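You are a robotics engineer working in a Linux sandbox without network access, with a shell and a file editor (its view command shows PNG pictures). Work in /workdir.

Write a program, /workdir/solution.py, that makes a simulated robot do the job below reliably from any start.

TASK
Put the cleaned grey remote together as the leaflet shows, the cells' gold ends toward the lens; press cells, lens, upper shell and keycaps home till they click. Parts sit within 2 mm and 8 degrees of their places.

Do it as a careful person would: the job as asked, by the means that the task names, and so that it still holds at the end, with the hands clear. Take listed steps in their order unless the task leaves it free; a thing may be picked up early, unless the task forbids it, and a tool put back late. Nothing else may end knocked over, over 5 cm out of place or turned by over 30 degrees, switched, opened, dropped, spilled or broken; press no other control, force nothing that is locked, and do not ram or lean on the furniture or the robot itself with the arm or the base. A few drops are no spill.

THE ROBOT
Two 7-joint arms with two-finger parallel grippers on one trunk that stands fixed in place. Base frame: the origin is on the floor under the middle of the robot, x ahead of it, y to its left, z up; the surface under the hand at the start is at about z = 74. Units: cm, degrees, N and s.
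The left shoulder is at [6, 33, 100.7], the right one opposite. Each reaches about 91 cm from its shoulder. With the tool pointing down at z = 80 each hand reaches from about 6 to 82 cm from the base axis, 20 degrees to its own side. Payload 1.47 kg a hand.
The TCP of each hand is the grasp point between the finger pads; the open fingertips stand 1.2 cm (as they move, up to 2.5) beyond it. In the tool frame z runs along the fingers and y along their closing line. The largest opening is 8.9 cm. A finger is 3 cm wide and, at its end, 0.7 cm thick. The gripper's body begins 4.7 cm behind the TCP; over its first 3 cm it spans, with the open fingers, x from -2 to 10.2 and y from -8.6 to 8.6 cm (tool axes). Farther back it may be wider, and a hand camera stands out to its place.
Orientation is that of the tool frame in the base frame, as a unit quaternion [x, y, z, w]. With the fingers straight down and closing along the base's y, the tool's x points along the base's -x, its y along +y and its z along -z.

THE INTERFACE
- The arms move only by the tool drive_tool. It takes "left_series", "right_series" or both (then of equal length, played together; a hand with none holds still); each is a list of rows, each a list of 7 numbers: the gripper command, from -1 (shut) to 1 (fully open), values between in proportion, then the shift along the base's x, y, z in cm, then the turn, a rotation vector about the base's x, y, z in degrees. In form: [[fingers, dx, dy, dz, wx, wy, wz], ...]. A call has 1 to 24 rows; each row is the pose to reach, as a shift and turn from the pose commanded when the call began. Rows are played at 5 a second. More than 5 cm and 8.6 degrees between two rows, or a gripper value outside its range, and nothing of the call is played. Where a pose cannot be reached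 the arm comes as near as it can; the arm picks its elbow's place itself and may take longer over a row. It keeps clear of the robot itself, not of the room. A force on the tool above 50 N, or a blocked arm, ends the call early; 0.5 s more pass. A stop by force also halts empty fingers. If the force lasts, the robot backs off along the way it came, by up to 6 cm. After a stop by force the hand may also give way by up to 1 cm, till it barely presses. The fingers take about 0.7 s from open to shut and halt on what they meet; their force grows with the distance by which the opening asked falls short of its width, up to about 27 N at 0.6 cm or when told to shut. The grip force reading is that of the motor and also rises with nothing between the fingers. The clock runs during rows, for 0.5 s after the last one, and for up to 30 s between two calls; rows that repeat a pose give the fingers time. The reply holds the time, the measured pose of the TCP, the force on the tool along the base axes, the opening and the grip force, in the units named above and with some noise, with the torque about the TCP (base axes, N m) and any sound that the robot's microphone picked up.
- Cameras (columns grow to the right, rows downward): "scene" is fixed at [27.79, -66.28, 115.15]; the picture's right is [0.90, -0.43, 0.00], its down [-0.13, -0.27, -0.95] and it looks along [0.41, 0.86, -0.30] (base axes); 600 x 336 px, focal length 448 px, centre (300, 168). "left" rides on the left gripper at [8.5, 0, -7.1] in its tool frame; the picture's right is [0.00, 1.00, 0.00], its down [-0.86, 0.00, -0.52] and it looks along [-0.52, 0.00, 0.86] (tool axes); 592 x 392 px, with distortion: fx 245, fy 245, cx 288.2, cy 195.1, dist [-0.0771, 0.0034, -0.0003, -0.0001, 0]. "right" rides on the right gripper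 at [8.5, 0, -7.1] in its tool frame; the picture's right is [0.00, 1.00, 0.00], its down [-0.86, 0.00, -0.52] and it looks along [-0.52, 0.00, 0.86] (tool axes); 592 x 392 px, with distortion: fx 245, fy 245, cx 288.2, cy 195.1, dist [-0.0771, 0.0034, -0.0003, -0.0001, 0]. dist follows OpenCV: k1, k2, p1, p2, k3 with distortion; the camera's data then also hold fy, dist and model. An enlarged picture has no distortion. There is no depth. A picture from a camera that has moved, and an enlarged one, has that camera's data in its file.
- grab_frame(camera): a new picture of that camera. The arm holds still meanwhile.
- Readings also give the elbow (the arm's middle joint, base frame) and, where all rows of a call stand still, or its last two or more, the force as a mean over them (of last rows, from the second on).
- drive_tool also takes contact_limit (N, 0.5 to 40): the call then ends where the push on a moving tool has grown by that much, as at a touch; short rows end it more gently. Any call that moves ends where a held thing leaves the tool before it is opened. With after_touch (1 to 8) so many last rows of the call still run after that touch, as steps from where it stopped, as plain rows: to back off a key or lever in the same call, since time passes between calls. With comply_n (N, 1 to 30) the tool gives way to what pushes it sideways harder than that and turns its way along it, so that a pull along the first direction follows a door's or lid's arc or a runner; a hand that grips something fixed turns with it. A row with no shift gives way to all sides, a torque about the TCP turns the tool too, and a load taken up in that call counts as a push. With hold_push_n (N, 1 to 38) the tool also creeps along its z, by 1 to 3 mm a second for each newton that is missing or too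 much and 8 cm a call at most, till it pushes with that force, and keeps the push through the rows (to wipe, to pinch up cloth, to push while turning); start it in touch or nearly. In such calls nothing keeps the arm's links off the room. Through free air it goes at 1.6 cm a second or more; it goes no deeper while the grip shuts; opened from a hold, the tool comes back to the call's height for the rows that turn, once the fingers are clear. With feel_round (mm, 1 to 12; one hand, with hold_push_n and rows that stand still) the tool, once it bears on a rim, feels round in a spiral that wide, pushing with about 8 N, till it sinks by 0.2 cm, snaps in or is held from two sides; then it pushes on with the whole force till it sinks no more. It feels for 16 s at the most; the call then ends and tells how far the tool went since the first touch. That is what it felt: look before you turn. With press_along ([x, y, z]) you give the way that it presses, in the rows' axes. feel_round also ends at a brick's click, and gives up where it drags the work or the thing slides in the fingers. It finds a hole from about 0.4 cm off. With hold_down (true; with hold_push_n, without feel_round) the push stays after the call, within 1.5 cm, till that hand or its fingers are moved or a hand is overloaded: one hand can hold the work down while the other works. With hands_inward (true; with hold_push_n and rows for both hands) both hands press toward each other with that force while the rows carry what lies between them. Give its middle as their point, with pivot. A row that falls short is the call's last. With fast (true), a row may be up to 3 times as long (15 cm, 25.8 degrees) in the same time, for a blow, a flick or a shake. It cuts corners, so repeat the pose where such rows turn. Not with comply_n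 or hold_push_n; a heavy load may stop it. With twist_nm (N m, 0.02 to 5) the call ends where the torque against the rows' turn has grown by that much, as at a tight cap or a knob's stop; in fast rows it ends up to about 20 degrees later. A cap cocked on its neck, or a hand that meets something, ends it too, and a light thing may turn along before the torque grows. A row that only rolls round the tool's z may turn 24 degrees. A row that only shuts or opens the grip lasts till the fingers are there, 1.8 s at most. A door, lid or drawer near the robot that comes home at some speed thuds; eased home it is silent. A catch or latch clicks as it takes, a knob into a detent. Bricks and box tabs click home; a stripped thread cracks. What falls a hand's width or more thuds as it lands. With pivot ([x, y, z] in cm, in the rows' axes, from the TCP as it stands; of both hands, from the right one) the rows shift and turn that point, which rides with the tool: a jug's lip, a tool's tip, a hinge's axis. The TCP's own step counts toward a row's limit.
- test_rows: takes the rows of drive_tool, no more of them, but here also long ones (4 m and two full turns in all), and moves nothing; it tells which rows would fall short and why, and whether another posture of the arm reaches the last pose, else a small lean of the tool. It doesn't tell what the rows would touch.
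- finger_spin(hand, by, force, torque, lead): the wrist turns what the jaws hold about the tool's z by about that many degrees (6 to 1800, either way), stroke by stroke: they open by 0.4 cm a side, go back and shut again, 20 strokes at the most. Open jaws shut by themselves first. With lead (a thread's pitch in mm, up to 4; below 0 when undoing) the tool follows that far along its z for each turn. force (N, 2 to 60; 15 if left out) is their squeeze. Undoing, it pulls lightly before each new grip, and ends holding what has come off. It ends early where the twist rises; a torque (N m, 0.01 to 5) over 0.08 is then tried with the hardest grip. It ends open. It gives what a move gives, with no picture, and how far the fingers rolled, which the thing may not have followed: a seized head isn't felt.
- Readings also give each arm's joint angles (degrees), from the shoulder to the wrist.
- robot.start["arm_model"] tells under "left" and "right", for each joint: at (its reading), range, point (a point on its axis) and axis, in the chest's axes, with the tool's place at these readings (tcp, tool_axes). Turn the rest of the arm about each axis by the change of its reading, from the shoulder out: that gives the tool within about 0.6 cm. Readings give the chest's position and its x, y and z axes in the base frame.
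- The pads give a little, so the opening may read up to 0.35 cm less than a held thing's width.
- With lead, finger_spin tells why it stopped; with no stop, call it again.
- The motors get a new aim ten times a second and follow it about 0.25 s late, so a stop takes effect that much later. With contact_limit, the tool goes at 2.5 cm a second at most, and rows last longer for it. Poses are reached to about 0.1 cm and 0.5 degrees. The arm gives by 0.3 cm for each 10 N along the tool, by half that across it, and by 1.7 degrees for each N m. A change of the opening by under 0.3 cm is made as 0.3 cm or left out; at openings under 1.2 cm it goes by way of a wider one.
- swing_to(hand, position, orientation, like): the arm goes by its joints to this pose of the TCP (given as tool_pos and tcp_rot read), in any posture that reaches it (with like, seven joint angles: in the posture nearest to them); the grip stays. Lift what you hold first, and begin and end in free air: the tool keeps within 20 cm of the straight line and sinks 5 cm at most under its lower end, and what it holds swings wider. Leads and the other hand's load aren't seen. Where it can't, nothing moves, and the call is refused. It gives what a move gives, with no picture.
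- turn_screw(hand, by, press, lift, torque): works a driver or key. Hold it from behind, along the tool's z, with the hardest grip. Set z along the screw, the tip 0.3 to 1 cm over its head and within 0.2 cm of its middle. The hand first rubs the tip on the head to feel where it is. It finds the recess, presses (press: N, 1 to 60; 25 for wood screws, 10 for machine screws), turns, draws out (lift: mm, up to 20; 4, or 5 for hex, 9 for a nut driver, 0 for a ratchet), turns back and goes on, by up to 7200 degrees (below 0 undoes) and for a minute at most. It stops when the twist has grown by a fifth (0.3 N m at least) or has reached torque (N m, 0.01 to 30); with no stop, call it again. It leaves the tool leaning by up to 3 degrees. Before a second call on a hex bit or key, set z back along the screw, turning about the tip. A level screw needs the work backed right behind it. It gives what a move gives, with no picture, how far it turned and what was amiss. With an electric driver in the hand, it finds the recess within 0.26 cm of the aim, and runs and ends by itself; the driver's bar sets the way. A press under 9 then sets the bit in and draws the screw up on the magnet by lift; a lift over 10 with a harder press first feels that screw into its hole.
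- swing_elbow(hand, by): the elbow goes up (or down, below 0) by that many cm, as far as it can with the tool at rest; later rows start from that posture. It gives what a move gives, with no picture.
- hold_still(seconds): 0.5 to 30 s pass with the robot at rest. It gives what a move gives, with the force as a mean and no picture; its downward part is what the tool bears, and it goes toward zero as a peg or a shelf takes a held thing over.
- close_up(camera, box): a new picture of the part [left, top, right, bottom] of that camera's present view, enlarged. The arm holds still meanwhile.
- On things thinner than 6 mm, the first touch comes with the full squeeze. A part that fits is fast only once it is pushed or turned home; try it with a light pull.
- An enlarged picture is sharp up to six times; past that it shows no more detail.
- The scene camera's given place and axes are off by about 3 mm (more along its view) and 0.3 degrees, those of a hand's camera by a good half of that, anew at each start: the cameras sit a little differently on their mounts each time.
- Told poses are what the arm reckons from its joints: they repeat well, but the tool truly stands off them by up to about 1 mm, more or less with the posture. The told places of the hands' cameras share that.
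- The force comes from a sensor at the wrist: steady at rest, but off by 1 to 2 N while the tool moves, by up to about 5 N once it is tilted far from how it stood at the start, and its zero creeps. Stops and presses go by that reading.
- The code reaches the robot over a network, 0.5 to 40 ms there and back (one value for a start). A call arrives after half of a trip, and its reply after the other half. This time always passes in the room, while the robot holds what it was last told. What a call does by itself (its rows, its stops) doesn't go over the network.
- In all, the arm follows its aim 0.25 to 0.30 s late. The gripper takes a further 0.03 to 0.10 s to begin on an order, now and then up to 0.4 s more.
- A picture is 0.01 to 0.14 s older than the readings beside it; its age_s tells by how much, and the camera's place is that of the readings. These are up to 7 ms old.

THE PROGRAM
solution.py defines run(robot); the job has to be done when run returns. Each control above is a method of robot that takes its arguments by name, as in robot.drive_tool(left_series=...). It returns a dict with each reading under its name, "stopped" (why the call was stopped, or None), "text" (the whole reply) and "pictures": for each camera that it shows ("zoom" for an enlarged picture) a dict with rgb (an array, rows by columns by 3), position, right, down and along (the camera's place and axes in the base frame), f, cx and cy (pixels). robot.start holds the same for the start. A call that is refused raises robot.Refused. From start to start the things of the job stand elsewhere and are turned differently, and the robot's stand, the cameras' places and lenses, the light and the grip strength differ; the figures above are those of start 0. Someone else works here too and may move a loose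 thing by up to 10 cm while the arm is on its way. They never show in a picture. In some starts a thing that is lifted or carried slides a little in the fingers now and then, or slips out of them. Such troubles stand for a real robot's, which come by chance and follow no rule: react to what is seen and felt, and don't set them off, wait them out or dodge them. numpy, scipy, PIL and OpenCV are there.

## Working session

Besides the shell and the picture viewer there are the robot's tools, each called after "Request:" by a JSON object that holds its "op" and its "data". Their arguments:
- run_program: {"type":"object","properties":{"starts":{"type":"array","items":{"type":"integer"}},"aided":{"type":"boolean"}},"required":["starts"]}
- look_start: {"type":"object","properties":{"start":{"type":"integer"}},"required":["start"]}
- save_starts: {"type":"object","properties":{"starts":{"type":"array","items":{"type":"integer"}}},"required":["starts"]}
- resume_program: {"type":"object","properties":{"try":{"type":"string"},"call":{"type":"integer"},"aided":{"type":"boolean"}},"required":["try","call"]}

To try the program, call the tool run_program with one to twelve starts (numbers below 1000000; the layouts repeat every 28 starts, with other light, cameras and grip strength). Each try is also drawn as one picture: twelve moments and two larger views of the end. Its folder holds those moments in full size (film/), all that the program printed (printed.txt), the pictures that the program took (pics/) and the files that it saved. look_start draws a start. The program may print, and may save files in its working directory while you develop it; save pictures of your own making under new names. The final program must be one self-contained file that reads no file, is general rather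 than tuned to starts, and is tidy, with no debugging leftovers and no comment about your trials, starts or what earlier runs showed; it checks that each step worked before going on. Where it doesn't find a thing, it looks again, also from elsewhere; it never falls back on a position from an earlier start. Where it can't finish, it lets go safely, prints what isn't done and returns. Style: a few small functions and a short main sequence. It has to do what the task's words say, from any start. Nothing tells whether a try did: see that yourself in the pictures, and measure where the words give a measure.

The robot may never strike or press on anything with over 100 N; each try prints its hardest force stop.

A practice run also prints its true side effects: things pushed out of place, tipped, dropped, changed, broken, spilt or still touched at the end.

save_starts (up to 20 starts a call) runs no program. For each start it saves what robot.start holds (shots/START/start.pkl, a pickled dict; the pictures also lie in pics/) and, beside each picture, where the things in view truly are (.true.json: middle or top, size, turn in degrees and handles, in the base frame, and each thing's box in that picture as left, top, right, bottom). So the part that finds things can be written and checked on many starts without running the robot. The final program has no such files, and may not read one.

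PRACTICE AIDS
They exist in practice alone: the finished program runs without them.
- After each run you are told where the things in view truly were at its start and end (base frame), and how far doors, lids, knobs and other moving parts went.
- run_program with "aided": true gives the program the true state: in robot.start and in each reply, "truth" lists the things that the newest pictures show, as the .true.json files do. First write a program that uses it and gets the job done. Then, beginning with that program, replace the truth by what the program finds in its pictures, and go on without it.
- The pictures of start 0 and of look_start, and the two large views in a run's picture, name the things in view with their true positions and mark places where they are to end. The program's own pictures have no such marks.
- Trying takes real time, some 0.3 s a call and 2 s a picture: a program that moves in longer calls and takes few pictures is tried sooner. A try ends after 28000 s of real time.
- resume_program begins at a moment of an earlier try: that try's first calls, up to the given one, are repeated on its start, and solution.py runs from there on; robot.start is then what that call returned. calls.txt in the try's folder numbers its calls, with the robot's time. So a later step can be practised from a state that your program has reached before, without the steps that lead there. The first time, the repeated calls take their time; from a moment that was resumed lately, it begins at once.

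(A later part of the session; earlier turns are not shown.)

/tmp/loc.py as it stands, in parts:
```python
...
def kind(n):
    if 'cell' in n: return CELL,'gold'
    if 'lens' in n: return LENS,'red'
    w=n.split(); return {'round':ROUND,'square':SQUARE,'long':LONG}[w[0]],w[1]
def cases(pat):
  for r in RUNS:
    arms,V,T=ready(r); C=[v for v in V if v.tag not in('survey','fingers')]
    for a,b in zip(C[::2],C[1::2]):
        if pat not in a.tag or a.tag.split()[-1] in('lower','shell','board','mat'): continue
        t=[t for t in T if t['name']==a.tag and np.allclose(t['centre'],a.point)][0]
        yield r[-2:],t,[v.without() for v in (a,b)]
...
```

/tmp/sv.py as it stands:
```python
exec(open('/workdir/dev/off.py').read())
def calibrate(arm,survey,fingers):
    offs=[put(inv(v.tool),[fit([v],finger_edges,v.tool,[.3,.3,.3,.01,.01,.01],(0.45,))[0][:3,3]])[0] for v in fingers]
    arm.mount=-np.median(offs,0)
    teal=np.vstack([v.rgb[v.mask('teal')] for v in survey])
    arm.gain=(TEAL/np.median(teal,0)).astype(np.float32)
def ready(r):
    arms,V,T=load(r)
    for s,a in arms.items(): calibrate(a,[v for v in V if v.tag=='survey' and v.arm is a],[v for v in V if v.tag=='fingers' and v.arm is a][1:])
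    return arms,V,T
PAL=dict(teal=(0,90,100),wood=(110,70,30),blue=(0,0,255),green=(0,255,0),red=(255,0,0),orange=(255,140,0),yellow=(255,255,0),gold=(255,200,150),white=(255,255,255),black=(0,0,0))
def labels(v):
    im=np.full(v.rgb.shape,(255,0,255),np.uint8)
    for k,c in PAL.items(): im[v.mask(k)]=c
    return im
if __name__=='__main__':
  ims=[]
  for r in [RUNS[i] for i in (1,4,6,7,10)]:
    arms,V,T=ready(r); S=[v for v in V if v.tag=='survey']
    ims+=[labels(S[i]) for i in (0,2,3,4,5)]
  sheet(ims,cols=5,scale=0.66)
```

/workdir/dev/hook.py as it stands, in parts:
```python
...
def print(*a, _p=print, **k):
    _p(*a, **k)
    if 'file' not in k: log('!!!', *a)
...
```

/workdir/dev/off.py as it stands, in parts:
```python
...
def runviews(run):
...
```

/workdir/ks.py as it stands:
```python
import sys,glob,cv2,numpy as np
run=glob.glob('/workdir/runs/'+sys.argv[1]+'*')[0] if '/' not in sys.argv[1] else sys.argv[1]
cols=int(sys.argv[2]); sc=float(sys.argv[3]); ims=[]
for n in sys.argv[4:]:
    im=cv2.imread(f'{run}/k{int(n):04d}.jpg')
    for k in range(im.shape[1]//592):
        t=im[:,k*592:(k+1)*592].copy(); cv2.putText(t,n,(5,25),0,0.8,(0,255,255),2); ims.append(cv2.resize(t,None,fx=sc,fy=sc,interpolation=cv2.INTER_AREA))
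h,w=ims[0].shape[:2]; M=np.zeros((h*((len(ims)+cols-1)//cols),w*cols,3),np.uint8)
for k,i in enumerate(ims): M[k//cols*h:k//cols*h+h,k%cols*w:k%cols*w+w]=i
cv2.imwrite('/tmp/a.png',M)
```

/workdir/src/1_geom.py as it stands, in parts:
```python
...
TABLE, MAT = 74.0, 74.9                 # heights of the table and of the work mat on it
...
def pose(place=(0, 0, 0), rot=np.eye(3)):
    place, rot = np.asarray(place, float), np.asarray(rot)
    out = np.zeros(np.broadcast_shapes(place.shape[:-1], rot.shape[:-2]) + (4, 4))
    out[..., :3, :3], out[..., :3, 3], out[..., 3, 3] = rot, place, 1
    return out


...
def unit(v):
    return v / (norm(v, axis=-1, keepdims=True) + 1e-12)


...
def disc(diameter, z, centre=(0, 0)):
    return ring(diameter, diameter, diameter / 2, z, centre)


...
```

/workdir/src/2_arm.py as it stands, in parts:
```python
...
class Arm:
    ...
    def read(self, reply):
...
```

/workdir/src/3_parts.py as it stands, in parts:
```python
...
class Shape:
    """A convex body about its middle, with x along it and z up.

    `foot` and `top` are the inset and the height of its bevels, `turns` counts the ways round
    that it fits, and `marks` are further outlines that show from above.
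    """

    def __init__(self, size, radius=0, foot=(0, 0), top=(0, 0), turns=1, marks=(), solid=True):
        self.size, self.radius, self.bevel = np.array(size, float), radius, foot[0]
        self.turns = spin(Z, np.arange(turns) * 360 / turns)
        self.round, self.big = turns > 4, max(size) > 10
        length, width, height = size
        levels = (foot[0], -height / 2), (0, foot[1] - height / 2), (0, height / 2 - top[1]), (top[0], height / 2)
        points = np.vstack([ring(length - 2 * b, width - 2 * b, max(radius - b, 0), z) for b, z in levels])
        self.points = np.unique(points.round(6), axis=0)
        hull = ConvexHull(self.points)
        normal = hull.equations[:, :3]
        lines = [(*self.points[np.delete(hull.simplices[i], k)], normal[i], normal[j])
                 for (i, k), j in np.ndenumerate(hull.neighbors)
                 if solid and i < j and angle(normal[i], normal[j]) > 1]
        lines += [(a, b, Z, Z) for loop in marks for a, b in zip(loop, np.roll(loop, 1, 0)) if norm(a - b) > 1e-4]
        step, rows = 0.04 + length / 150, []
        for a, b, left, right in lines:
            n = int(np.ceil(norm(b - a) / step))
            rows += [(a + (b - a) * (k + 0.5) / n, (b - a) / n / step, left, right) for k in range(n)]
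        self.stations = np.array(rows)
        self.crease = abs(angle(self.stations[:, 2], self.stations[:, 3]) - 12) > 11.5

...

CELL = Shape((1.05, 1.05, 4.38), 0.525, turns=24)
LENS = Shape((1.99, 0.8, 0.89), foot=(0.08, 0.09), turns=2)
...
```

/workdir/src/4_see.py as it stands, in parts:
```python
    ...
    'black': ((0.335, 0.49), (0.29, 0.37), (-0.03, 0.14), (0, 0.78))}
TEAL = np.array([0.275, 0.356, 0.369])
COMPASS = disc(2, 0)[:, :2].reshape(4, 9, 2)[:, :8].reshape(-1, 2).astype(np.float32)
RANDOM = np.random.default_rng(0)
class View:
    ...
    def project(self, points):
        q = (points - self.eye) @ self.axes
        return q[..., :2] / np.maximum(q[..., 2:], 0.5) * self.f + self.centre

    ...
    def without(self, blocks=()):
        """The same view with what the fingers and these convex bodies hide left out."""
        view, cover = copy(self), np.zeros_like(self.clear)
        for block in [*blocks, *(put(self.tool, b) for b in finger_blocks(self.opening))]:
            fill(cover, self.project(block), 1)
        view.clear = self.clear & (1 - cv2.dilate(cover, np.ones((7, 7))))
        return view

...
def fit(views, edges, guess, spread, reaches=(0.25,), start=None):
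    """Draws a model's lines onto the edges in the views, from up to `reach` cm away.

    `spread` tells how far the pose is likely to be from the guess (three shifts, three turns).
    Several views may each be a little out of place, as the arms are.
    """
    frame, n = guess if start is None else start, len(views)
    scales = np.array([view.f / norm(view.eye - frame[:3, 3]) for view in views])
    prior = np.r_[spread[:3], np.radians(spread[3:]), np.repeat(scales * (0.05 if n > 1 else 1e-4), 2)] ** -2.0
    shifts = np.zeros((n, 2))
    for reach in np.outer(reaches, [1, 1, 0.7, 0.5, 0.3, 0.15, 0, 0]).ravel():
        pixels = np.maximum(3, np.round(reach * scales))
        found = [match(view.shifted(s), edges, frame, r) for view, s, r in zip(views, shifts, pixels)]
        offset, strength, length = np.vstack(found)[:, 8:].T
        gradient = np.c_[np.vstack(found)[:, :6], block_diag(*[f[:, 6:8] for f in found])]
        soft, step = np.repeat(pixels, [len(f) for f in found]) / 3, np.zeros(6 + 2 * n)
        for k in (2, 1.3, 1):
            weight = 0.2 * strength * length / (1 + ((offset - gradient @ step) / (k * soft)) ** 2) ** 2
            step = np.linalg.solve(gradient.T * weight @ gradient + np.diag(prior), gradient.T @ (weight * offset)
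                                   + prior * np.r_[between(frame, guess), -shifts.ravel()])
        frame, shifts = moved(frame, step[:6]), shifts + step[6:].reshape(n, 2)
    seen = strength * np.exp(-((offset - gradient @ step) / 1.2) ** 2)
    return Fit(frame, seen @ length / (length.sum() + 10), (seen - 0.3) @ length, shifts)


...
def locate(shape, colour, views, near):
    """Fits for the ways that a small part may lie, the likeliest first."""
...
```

View /tmp/a.png

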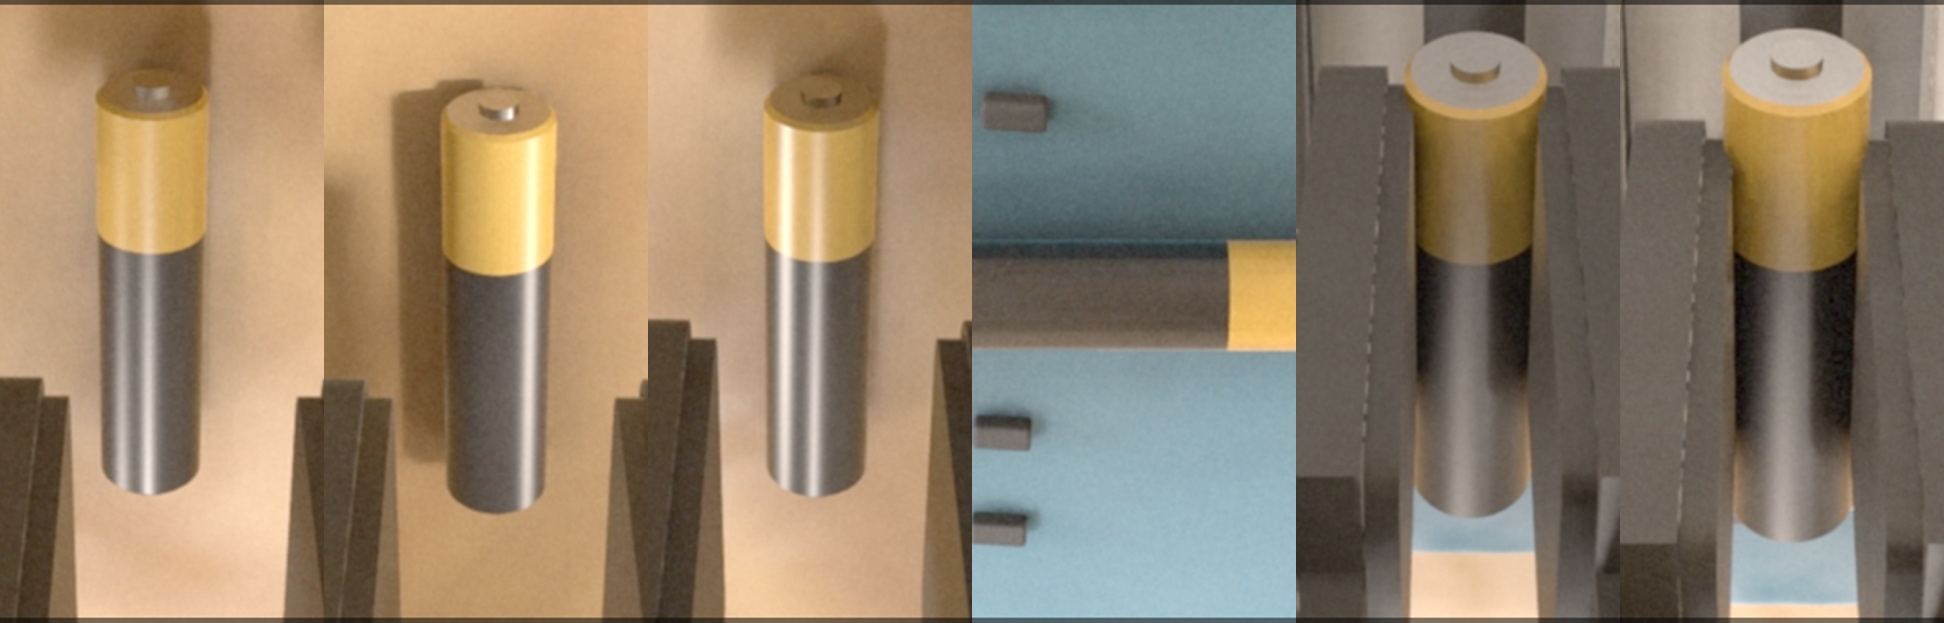

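```bash
cd /workdir; python3 - <<'E'
p='src/3_parts.py'; s=open(p).read()
s=s.replace('''    `foot` and `top` are the inset and the height of its bevels, `turns` counts the ways round
    that it fits, and `marks` are further outlines that show from above.
    """

    def __init__(self, size, radius=0, foot=(0, 0), top=(0, 0), turns=1, marks=(), solid=True):''','''    `foot` and `top` are the inset and the height of its bevels, and `turns` counts the ways round
    that it fits. `marks` are further outlines that show from above, `bands` those that run round it.
    """

    def __init__(self, size, radius=0, foot=(0, 0), top=(0, 0), turns=1, marks=(), bands=(), solid=True):''')
s=s.replace('''        lines += [(a, b, Z, Z) for loop in marks for a, b in zip(loop, np.roll(loop, 1, 0)) if norm(a - b) > 1e-4]
''','''        marks, bands = ([(a, b) for loop in loops for a, b in zip(loop, np.roll(loop, 1, 0)) if norm(a - b) > 1e-4]
                        for loops in (marks, bands))
        lines += [(a, b, Z, Z) for a, b in marks] + [(a, b, *[unit(np.cross(a - b, Z))] * 2) for a, b in bands]
''')
open(p,'w').write(s)
E
cat > /tmp/c2.py <<'E'
sys_argv0='x'
import sys; sys.argv=['x']; exec(open('/tmp/loc.py').read())
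V=runviews('018'); data=[]
for n,z in ((47,74.525),(112,74.525),(353,74.525),(91,75.425)):
    v=V[n].without(); t=min((t for t in v.truth if 'cell' in t['name']),key=lambda t:norm(v.project(np.array(t['centre']))-[296,196]))
    f=locate(CELL,'gold',[v],np.array(t['centre']))[0].pose
    ax=unit(f[:3,2]*[1,1,0]); g=pose([*t['centre'][:2],z],np.array([np.cross(np.cross(Z,ax),ax),np.cross(Z,ax),ax]).T)
    data.append((v,g))
for r,t,vs in cases('cell'):
    if abs(t['centre'][2]-75.4)<0.01 or abs(t['centre'][2]-74.5)<0.01:
        f=locate(CELL,'gold',vs,np.array(t['centre']))[0].pose
        ax=unit(f[:3,2]*[1,1,0]); g=pose([*t['centre'][:2],t['centre'][2]+.025],np.array([np.cross(np.cross(Z,ax),ax),np.cross(Z,ax),ax]).T)
        data+=[(v,g) for v in vs]
data=data[:28]
data=[(v,fit([v],CELL.edges,g,[.2,.2,.005,.02,.02,3],(.25,.1)).pose,g) for v,g in data]
def mk(p): return Shape((p[0],p[0],p[1]),p[0]/2,(p[2],p[2]),(p[3],p[3]),24,[disc(p[5],p[1]/2+p[6])],[disc(p[0],p[4])])
def sc(p,out=False):
    sh=mk(p); F=[fit([v],sh.edges,f,[.2,.2,.005,.02,.02,3],(.07,)) for v,f,g in data]
    if out: return np.array([(inv(g)@f.pose)[:3,3] for f,(v,_,g) in zip(F,data)]),F
    return np.mean([f.share for f in F])
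p=np.array([1.05,4.37,.04,.04,.75,.37,.08]); best=sc(p)
for st in (.02,.01):
  for it in range(2):
    for k in range(7):
        for d in (st,-st):
            while True:
                q=p.copy(); q[k]+=d
                if q[k]<0: break
                s=sc(q)
                if s>best: best,p=s,q
                else: break
    print(p,best)
D,F=sc(p,True); print(D.mean(0),D.std(0))
E
python3 /tmp/c2.py
```

```text
[1.03 4.35 0.06 0.04 0.75 0.07 0.06] 0.7036652929765624
[1.03 4.35 0.06 0.04 0.75 0.03 0.06] 0.7046095488657439
[1.03 4.36 0.06 0.05 0.75 0.01 0.07] 0.7151794682874248
[1.03 4.36 0.06 0.05 0.75 0.01 0.07] 0.7151794682874248
[ 0.    -0.031 -0.058] [0.001 0.075 0.068]
```

```bash
cd /workdir; grep -il cell runs/00[5-9]*/printed.txt runs/01[0-3]*/printed.txt; cut -c1-200 runs/005_start5/printed.txt | head -60; python3 ks.py 018 3 1 193 272
```

```text
runs/008_start15/printed.txt
runs/008_start2/printed.txt
runs/008_start3/printed.txt
runs/009_start5/printed.txt
runs/010_start5/printed.txt
runs/011_start5/printed.txt
move right [ 40 -35 105] err [-0.01  0.    0.03] [0.1 0.  0. ] None [44.4, -35.4, -36.0, 128.0, -19.9, 82.4, -163.5] [-0.1, 0.4, 0.4] 8.88
move left [51.    6.9  82.23] err [-1.86  2.65  4.15] [-4.2 -4.3 15. ] None [164.2, -89.9, -74.0, 94.9, -90.2, 132.6, -175.5] [0.0, 0.1, 0.1] 8.88
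zoom lower51 3.94 times; it has an f, cx and cy of its own
move left [57.    6.9  82.23] err [-7.87  2.65  4.18] [-4.1 -4.4 14.9] None [164.2, -89.8, -74.0, 95.0, -90.2, 132.6, -175.4] [0.0, 0.1, 0.1] 8.88
zoom lower57 3.82 times; it has an f, cx and cy of its own
move left [63.    6.9  82.23] err [-13.87   2.65   4.18] [-4.1 -4.4 14.9] None [164.2, -89.8, -74.0, 95.0, -90.2, 132.6, -175.4] [0.0, 0.1, 0.2] 8.88
zoom lower63 3.56 times; it has an f, cx and cy of its own
move left [51.   16.2  82.23] err [-1.87 -6.65  4.18] [-4.1 -4.4 14.9] None [164.2, -89.8, -74.0, 95.0, -90.2, 132.6, -175.4] [0.0, 0.0, 0.2] 8.88
zoom upper51 3.80 times; it has an f, cx and cy of its own
move left [57.   16.2  82.23] err [-7.87 -6.65  4.18] [-4.1 -4.4 14.9] None [164.2, -89.8, -74.0, 95.0, -90.2, 132.6, -175.4] [-0.1, 0.1, 0.1] 8.88
zoom upper57 3.70 times; it has an f, cx and cy of its own
move left [63.   16.2  82.23] err [-13.87  -6.65   4.18] [-4.1 -4.4 14.9] None [164.2, -89.8, -74.0, 95.0, -90.2, 132.6, -175.4] [-0.1, 0.0, 0.2] 8.88
zoom upper63 3.43 times; it has an f, cx and cy of its own
move left [51.   24.4  82.23] err [ -1.82 -14.74   4.18] [-4.1 -4.4 14.9] None [164.1, -89.8, -74.0, 95.1, -90.2, 132.6, -175.5] [0.0, 0.0, 0.2] 8.88
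zoom board51 3.43 times; it has an f, cx and cy of its own
move left [57.   24.4  82.23] err [ -7.82 -14.41   3.99] [-4.  -4.5 15.4] None [162.5, -86.2, -77.3, 95.5, -86.7, 128.9, -175.2] [0.1, 0.0, 0.2] 8.88
zoom board57 3.21 times; it has an f, cx and cy of its own
move left [63.   24.4  82.23] err [-13.8  -14.35   4.01] [-4.1 -4.5 15.4] None [163.2, -89.6, -74.4, 95.6, -89.7, 132.1, -175.2] [0.1, -0.1, 0.1] 8.88
zoom board63 3.06 times; it has an f, cx and cy of its own
move left [51.   32.4  82.23] err [ -1.78 -22.     3.86] [-4.  -4.5 15.4] None [162.0, -87.0, -76.8, 96.1, -87.3, 129.5, -175.4] [0.1, 0.0, 0.3] 8.88
zoom mat51 3.35 times; it has an f, cx and cy of its own
move left [57.   32.4  82.23] err [ -7.78 -21.81   3.9 ] [-3.9 -4.1 15.7] None [162.5, -89.8, -74.4, 96.0, -89.7, 132.3, -175.4] [0.6, -0.4, 0.0] 8.88
zoom mat57 3.08 times; it has an f, cx and cy of its own
move left [63.   32.4  82.23] err [-13.66 -21.52   3.74] [-3.9 -4.  16. ] None [161.5, -87.5, -76.7, 95.9, -87.3, 129.9, -175.4] [0.1, -0.2, 0.2] 8.88
zoom mat63 2.74 times; it has an f, cx and cy of its own
```

View /tmp/a.png

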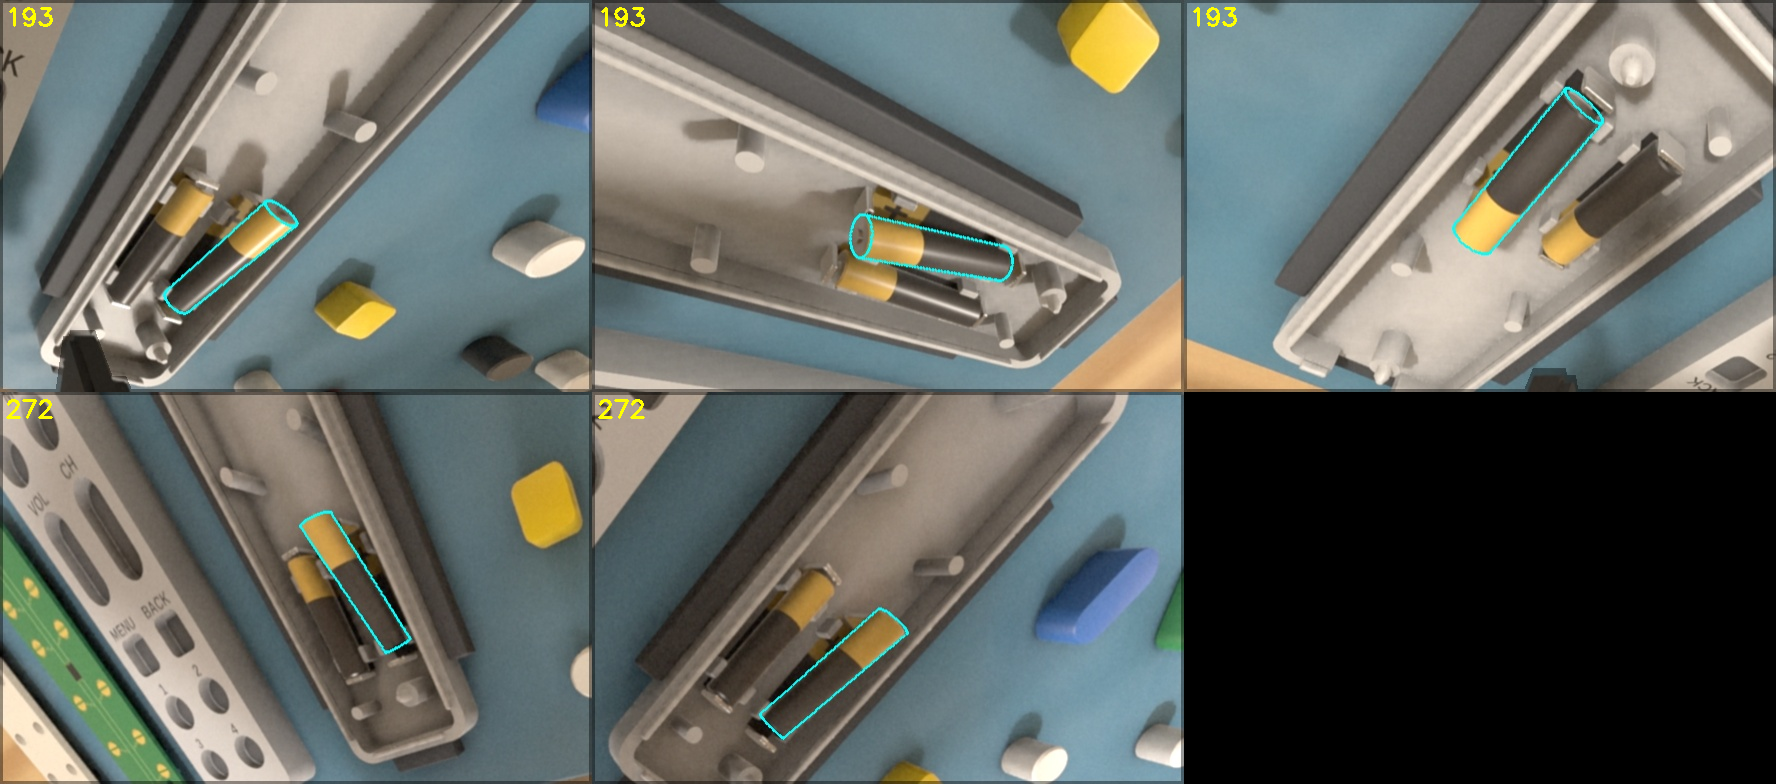

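```bash
cd /workdir; for r in 009 010 011; do echo == $r; grep -i -B3 -A6 cell runs/${r}_start5/printed.txt | cut -c1-170 | head -48; done
```

```text
== 009
[-1.    0.    0.   -2.25  0.    0.    0.  ] {'contact_limit': 3} -> [40.09, -14.98, 76.4] [-0.   -0.11  0.23] [-0.1, 0.1, 0.2] 0.0 stopped in row 6 (right hand): the forc
   hold [40.08, -14.99, 76.4] [-0.2, 0.0, 0.6] 0.0
[-1.   0.   0.   1.5  0.   0.   0. ] {} -> [40.04, -14.97, 77.9] [-0.   -0.11  0.23] [-0.1, 0.2, 0.1] 0.0 None 65.6 0.7
{'stopped': None, 'text': 'right hand would fall short: row 2 (row 2: the arm is stretched; short by 13.9 cm and 0.0 degrees; no clear posture reaches the last pose from 
{'stopped': None, 'text': 'every row is in reach', 'every row is in reach': '', 'truth': [{'name': 'green circuit board', 'centre': [57.0, 28.0, 75.7], 'size': [4.4, 15.0
[1 0 0 4 0 0 0] {} -> [40.1, -14.97, 81.96] [-0.11  0.11  0.23] [0.0, 0.3, 0.0] 8.88 None 67.0 1.0
{'stopped': None, 'time_s': 67.0, 'left_tool_pos': [40.47, 22.41, 106.35], 'left_tcp_rot': [0.0, 1.0, 0.0, 0.0], 'left_contact_force': [0.2, 0.3, 0.1], 'left_ft_torque': 
== 010
  11.3 r down       [ 66.12 -13.82  77.69] err [0.05 0.   0.04] F [0.3 0.2 0. ] o 2.35 0.0  
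  12.5 r grip       [ 66.12 -13.83  77.6 ] err [ 0.05 -0.01 -0.05] F [-0.1  0.3  0.4] o 1.01 27.9  
  13.5 r line       [ 66.06 -13.83  82.64] err [-0.01 -0.01 -0.01] F [ 0.2  0.3 -0.3] o 1.01 28.4  
      zoom 0 cell held black and gold cell [66.0, -13.8, 80.5] -86.0 0 [79.9, 81.0]
  15.7 r swing      [54.07 11.   83.04] err [ 0.07 -0.1   0.04] F [ 0.1  0.2 -0.1] o 1.01 28.2  
  17.6 r line       [54.04 11.05 78.61] err [ 0.04 -0.05  0.01] F [0.2 0.1 0. ] o 1.01 28.2  
      zoom 1 cell hover black and gold cell [53.9, 11.1, 76.4] -90.0 0 [75.9, 76.9]
  18.4 r feel       [54.02 11.05 78.51] err [ 0.02 -0.05  0.03] F [ 0.   0.1 -0.1] o 1.01 27.9  
  19.2 r feel       [54.06 11.06 78.47] err [ 0.06 -0.04  0.11] F [ 0.9 -0.3  1.3] o 1.01 27.7  
  20.0 r feel       [54.07 11.11 78.41] err [0.07 0.01 0.17] F [ 1.7 -0.4  2.9] o 1.01 27.7  
  20.8 r feel       [54.07 11.13 78.36] err [0.07 0.03 0.24] F [ 0.9 -1.2  4.5] o 1.01 28.2  
  21.6 r feel       [54.08 11.13 78.36] err [0.08 0.03 0.36] F [ 0.5 -0.3  4.7] o 1.01 28.1  
  22.4 r feel       [54.07 11.12 78.3 ] err [0.07 0.02 0.42] F [-0.4 -0.7  6. ] o 1.01 27.6  
  23.2 r feel       [54.04 11.16 78.23] err [0.04 0.06 0.47] F [ 0.8 -0.7  6.2] o 1.01 28.4  
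  23.9 r feel       [54.05 11.17 78.22] err [0.05 0.07 0.58] F [-1.5 -1.9  9.1] o 1.01 27.8  
      zoom 2 cell down black and gold cell [54.0, 11.1, 76.0] -90.0 0 [75.5, 76.5]
  26.0 r grip       [54.03 11.12 78.22] err [0.03 0.02 0.58] F [-0.4 -1.7  0.4] o 1.6 0.0  
  26.9 r line       [53.99 11.08 79.72] err [-0.01 -0.02  0.08] F [-0.2  0.2  0.2] o 1.65 0.1  
  28.1 r grip       [53.98 11.04 79.58] err [-0.02 -0.06 -0.06] F [0.  0.2 0.3] o 0.0 20.6  
      zoom 3 cell released black and gold cell [54.0, 11.2, 76.0] -90.0 0 [75.5, 76.6]
  29.9 r line       [54.01 11.09 78.92] err [ 0.01 -0.01  0.  ] F [-0.5  0.3  0.7] o 0.0 21.0 stopped in row 6 (right hand): the force on the tool changed by as much as w
  30.7 r press      [54.02 11.1  78.92] err [0.02 0.   0.1 ] F [-0.7 -0.1  1.7] o 0.0 21.2  
  31.5 r press      [54.02 11.1  78.91] err [0.02 0.   0.19] F [-1.2 -0.7  3.7] o 0.0 21.3  
  32.3 r press      [54.03 11.11 78.9 ] err [0.03 0.01 0.28] F [-2.2 -1.2  5.3] o 0.0 22.0  
  33.1 r press      [54.03 11.14 78.89] err [0.03 0.04 0.37] F [-2.5 -1.6  6.6] o 0.0 21.7  
  33.9 r press      [54.02 11.21 78.88] err [0.02 0.11 0.46] F [-3.  -1.5  7.5] o 0.0 21.7  
--
  38.7 r press      [54.05 11.24 78.56] err [0.05 0.14 0.74] F [-1.7 -0.1  9.8] o 0.0 22.2  
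  39.5 r press      [54.05 11.24 78.55] err [0.05 0.14 0.83] F [-2.5 -0.6 11.3] o 0.0 22.0  
  40.4 r line       [54.01 11.05 80.76] err [ 0.01 -0.05  0.04] F [0.4 0.4 0.5] o 0.0 21.1  
      zoom 4 cell pressed black and gold cell [54.0, 11.1, 75.7] -90.0 21 [75.1, 76.4]
  42.1 r line       [54.01 11.11 84.52] err [ 0.01  0.01 -0.2 ] F [-0.1 -0.1  0.4] o 2.41 0.1  
  45.0 r swing      [ 70.   -24.97  85.04] err [0.   0.03 0.04] F [-0.1  0.2  0. ] o 2.41 0.0  
      zoom 5 cell2 black and gold cell [73.0, -25.0, 74.5] 121.0 108 [73.9, 75.2]
== 011
  48.2 r down       [ 73.02 -24.94  76.71] err [ 0.02  0.04 -0.04] F [0.  0.3 0.1] o 2.41 0.1  
  49.6 r grip       [ 73.03 -24.94  76.71] err [ 0.03  0.04 -0.04] F [-0.2  0.5  0. ] o 1.04 27.9  
  50.8 r line       [ 72.96 -24.99  83.75] err [-0.04 -0.01  0.  ] F [-0.1  0.  -0.1] o 1.04 28.0  
      zoom 0 cell held black and gold cell [72.9, -25.1, 81.5] 120.0 111 [80.9, 82.2]
  52.9 r swing      [53.96  8.97 83.03] err [-0.04  0.07  0.03] F [-0.2 -0.2 -0.1] o 1.01 27.9  
  53.8 r down       [54.01  8.95 79.39] err [ 0.01  0.05 -0.01] F [ 0.1  0.  -0.1] o 1.01 27.8  
  54.6 r down       [53.96  8.81 78.92] err [-0.03 -0.04 -0.03] F [-0.2  0.3  0. ] o 1.01 27.9  
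  55.4 r down       [53.99  8.94 78.59] err [-0.04 -0.   -0.01] F [ 0.   0.2 -0.2] o 1.01 27.7  
  56.2 r feel       [54.03  8.91 78.51] err [ 0.   -0.03  0.01] F [-0.1  0.   0. ] o 1.01 28.0  
  57.0 r feel       [54.04  8.92 78.47] err [ 0.01 -0.02  0.07] F [-0.2 -0.2  1.1] o 1.01 27.4  
  57.8 r feel       [54.02  8.95 78.39] err [-0.01  0.01  0.09] F [-1.1 -0.6  3.2] o 1.01 28.1  
  58.6 r feel       [54.03  8.96 78.37] err [0.   0.02 0.17] F [-1.2 -1.   3.9] o 1.01 28.0  
      zoom 1 cell down black and gold cell [54.0, 8.9, 76.2] 89.0 111 [75.5, 76.8]
  60.3 r grip       [54.01  8.99 78.4 ] err [-0.02  0.05  0.2 ] F [-0.7  1.7  1. ] o 1.6 0.1  
  61.2 r line       [54.    8.93 80.2 ] err [-0.03 -0.01 -0.  ] F [0.  0.3 0.3] o 1.65 0.0  
  62.4 r grip       [54.    8.93 80.21] err [-0.03 -0.01  0.01] F [-0.2  0.5 -0.1] o 0.0 21.2  
  64.5 r line       [54.05  8.96 79.07] err [0.02 0.02 0.  ] F [-0.3  0.3  0.7] o 0.0 20.9 stopped in row 8 (right hand): the force on the tool changed by as much as was 
  67.5 r line       [54.16  9.22 78.55] err [ 0.13  0.28 -0.52] F [-11.   -6.9  29.7] o 0.0 20.5  {'heard': 'snap'}
time_s: 67.5
--
chest axes: [[1.0, 0.0, 0.0008], [0.0, 1.0, 0.0003], [-0.0008, -0.0003, 1.0]]
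heard: snap
  68.3 r line       [54.04  8.92 79.5 ] err [ 0.01 -0.02 -2.05] F [-0.3  0.1  0.1] o 0.0 21.2  
      zoom 2 cell pressed black and gold cell [54.0, 8.9, 75.7] 91.0 95 [75.1, 76.2]
  69.7 r line       [54.    8.93 82.44] err [-0.03 -0.01 -2.11] F [-0.3  0.1  0.2] o 3.19 0.1  
  71.4 r swing      [ 54.28 -20.41  83.  ] err [-0.02 -0.01  0.  ] F [-0.1  0.5  0.1] o 3.19 0.1  
  72.6 r down       [ 54.28 -20.41  78.5 ] err [-0.02 -0.01 -0.05] F [-0.5  0.   0.3] o 3.19 0.0  
  73.4 r down       [ 54.31 -20.38  78.12] err [-0.01  0.01  0.02] F [0.1 0.2 0.5] o 3.19 0.2  
  74.2 r down       [ 54.32 -20.41  77.78] err [ 0.01 -0.    0.03] F [-0.3  0.2  0.4] o 3.19 0.0  
  75.3 r grip       [ 54.32 -20.41  77.78] err [ 0.01 -0.    0.03] F [-0.5 -0.1  0.6] o 1.99 27.8  
```

```bash
cd /workdir; python3 - <<'E'
p='src/3_parts.py'; s=open(p).read()
s=s.replace("CELL = Shape((1.05, 1.05, 4.38), 0.525, turns=24)","CELL = Shape((1.035, 1.035, 4.36), 0.5175, (0.06, 0.06), (0.05, 0.05), turns=24, bands=[disc(1.035, 0.75)])")
open(p,'w').write(s)
p='src/4_see.py'; s=open(p).read()
s=s.replace("(0.05 if n > 1 else 1e-4)","(PLAY if n > 1 else 1e-4)").replace("TEAL = np.array","PLAY = 0.05\nTEAL = np.array")
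open(p,'w').write(s)
E
cat > /tmp/c3.py <<'E'
import sys; sys.argv=['x']; exec(open('/tmp/loc.py').read())
data=[]
for r,t,vs in cases(''):
    if t['tilt'] and 'cell' not in t['name'] or abs(t['foot_top_z'][0]-74.9)>0.01 and abs(t['foot_top_z'][0]-74)>0.01: continue
    if len(data)>70: break
    if 'round' in t['name'] and RANDOM.random()<0.6: continue
    sh,col=kind(t['name']); f=locate(sh,col,vs,np.array(t['centre']))[0].pose
    z=(MAT if t['centre'][2]>75 else TABLE)+(sh.size[2] if sh is not CELL else 1.04)/2
    if abs(z-t['centre'][2])<0.1: data.append((sh,vs,f,z,t))
for PLAY in (0.05,0.02,0.01,0.005):
    out={}
    for sh,vs,f,z,t in data:
        g=fit(vs,sh.edges,f,[.2,.2,.2,8,8,8],(.25,.1)); out.setdefault(str(sh.size),[]).append([g.pose[2,3]-z,g.share,norm(g.pose[:2,3]-t['centre'][:2])])
    print(PLAY,'  '.join(f'{k[:9]} n{len(v)} z {np.mean(v,0)[0]:.2f}±{np.std(v,0)[0]:.2f} q {np.mean(v,0)[1]:.2f} xy {np.mean(v,0)[2]:.2f}' for k,v in out.items()))
E
python3 /tmp/c3.py
```

```text
0.05 [1.99 0.8 n3 z -0.02±0.13 q 0.70 xy 0.06  [1.57 1.5 n19 z -0.02±0.09 q 0.73 xy 0.08  [1.035 1. n15 z -0.03±0.08 q 0.78 xy 0.10  [1.6 1.6  n20 z 0.05±0.07 q 0.83 xy 0.09  [3.57 1.4 n14 z -0.06±0.10 q 0.71 xy 0.08
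0.02 [1.99 0.8 n3 z -0.01±0.14 q 0.65 xy 0.06  [1.57 1.5 n19 z -0.02±0.10 q 0.68 xy 0.08  [1.035 1. n15 z -0.01±0.07 q 0.76 xy 0.10  [1.6 1.6  n20 z 0.03±0.07 q 0.79 xy 0.09  [3.57 1.4 n14 z -0.06±0.10 q 0.68 xy 0.08
0.01 [1.99 0.8 n3 z 0.00±0.13 q 0.62 xy 0.05  [1.57 1.5 n19 z -0.01±0.11 q 0.61 xy 0.08  [1.035 1. n15 z -0.01±0.08 q 0.73 xy 0.10  [1.6 1.6  n20 z 0.02±0.08 q 0.68 xy 0.08  [3.57 1.4 n14 z -0.04±0.12 q 0.62 xy 0.09
0.005 [1.99 0.8 n3 z 0.00±0.13 q 0.59 xy 0.06  [1.57 1.5 n19 z -0.01±0.11 q 0.60 xy 0.09  [1.035 1. n15 z -0.01±0.09 q 0.69 xy 0.10  [1.6 1.6  n20 z 0.02±0.09 q 0.62 xy 0.09  [3.57 1.4 n14 z -0.04±0.13 q 0.59 xy 0.09
```

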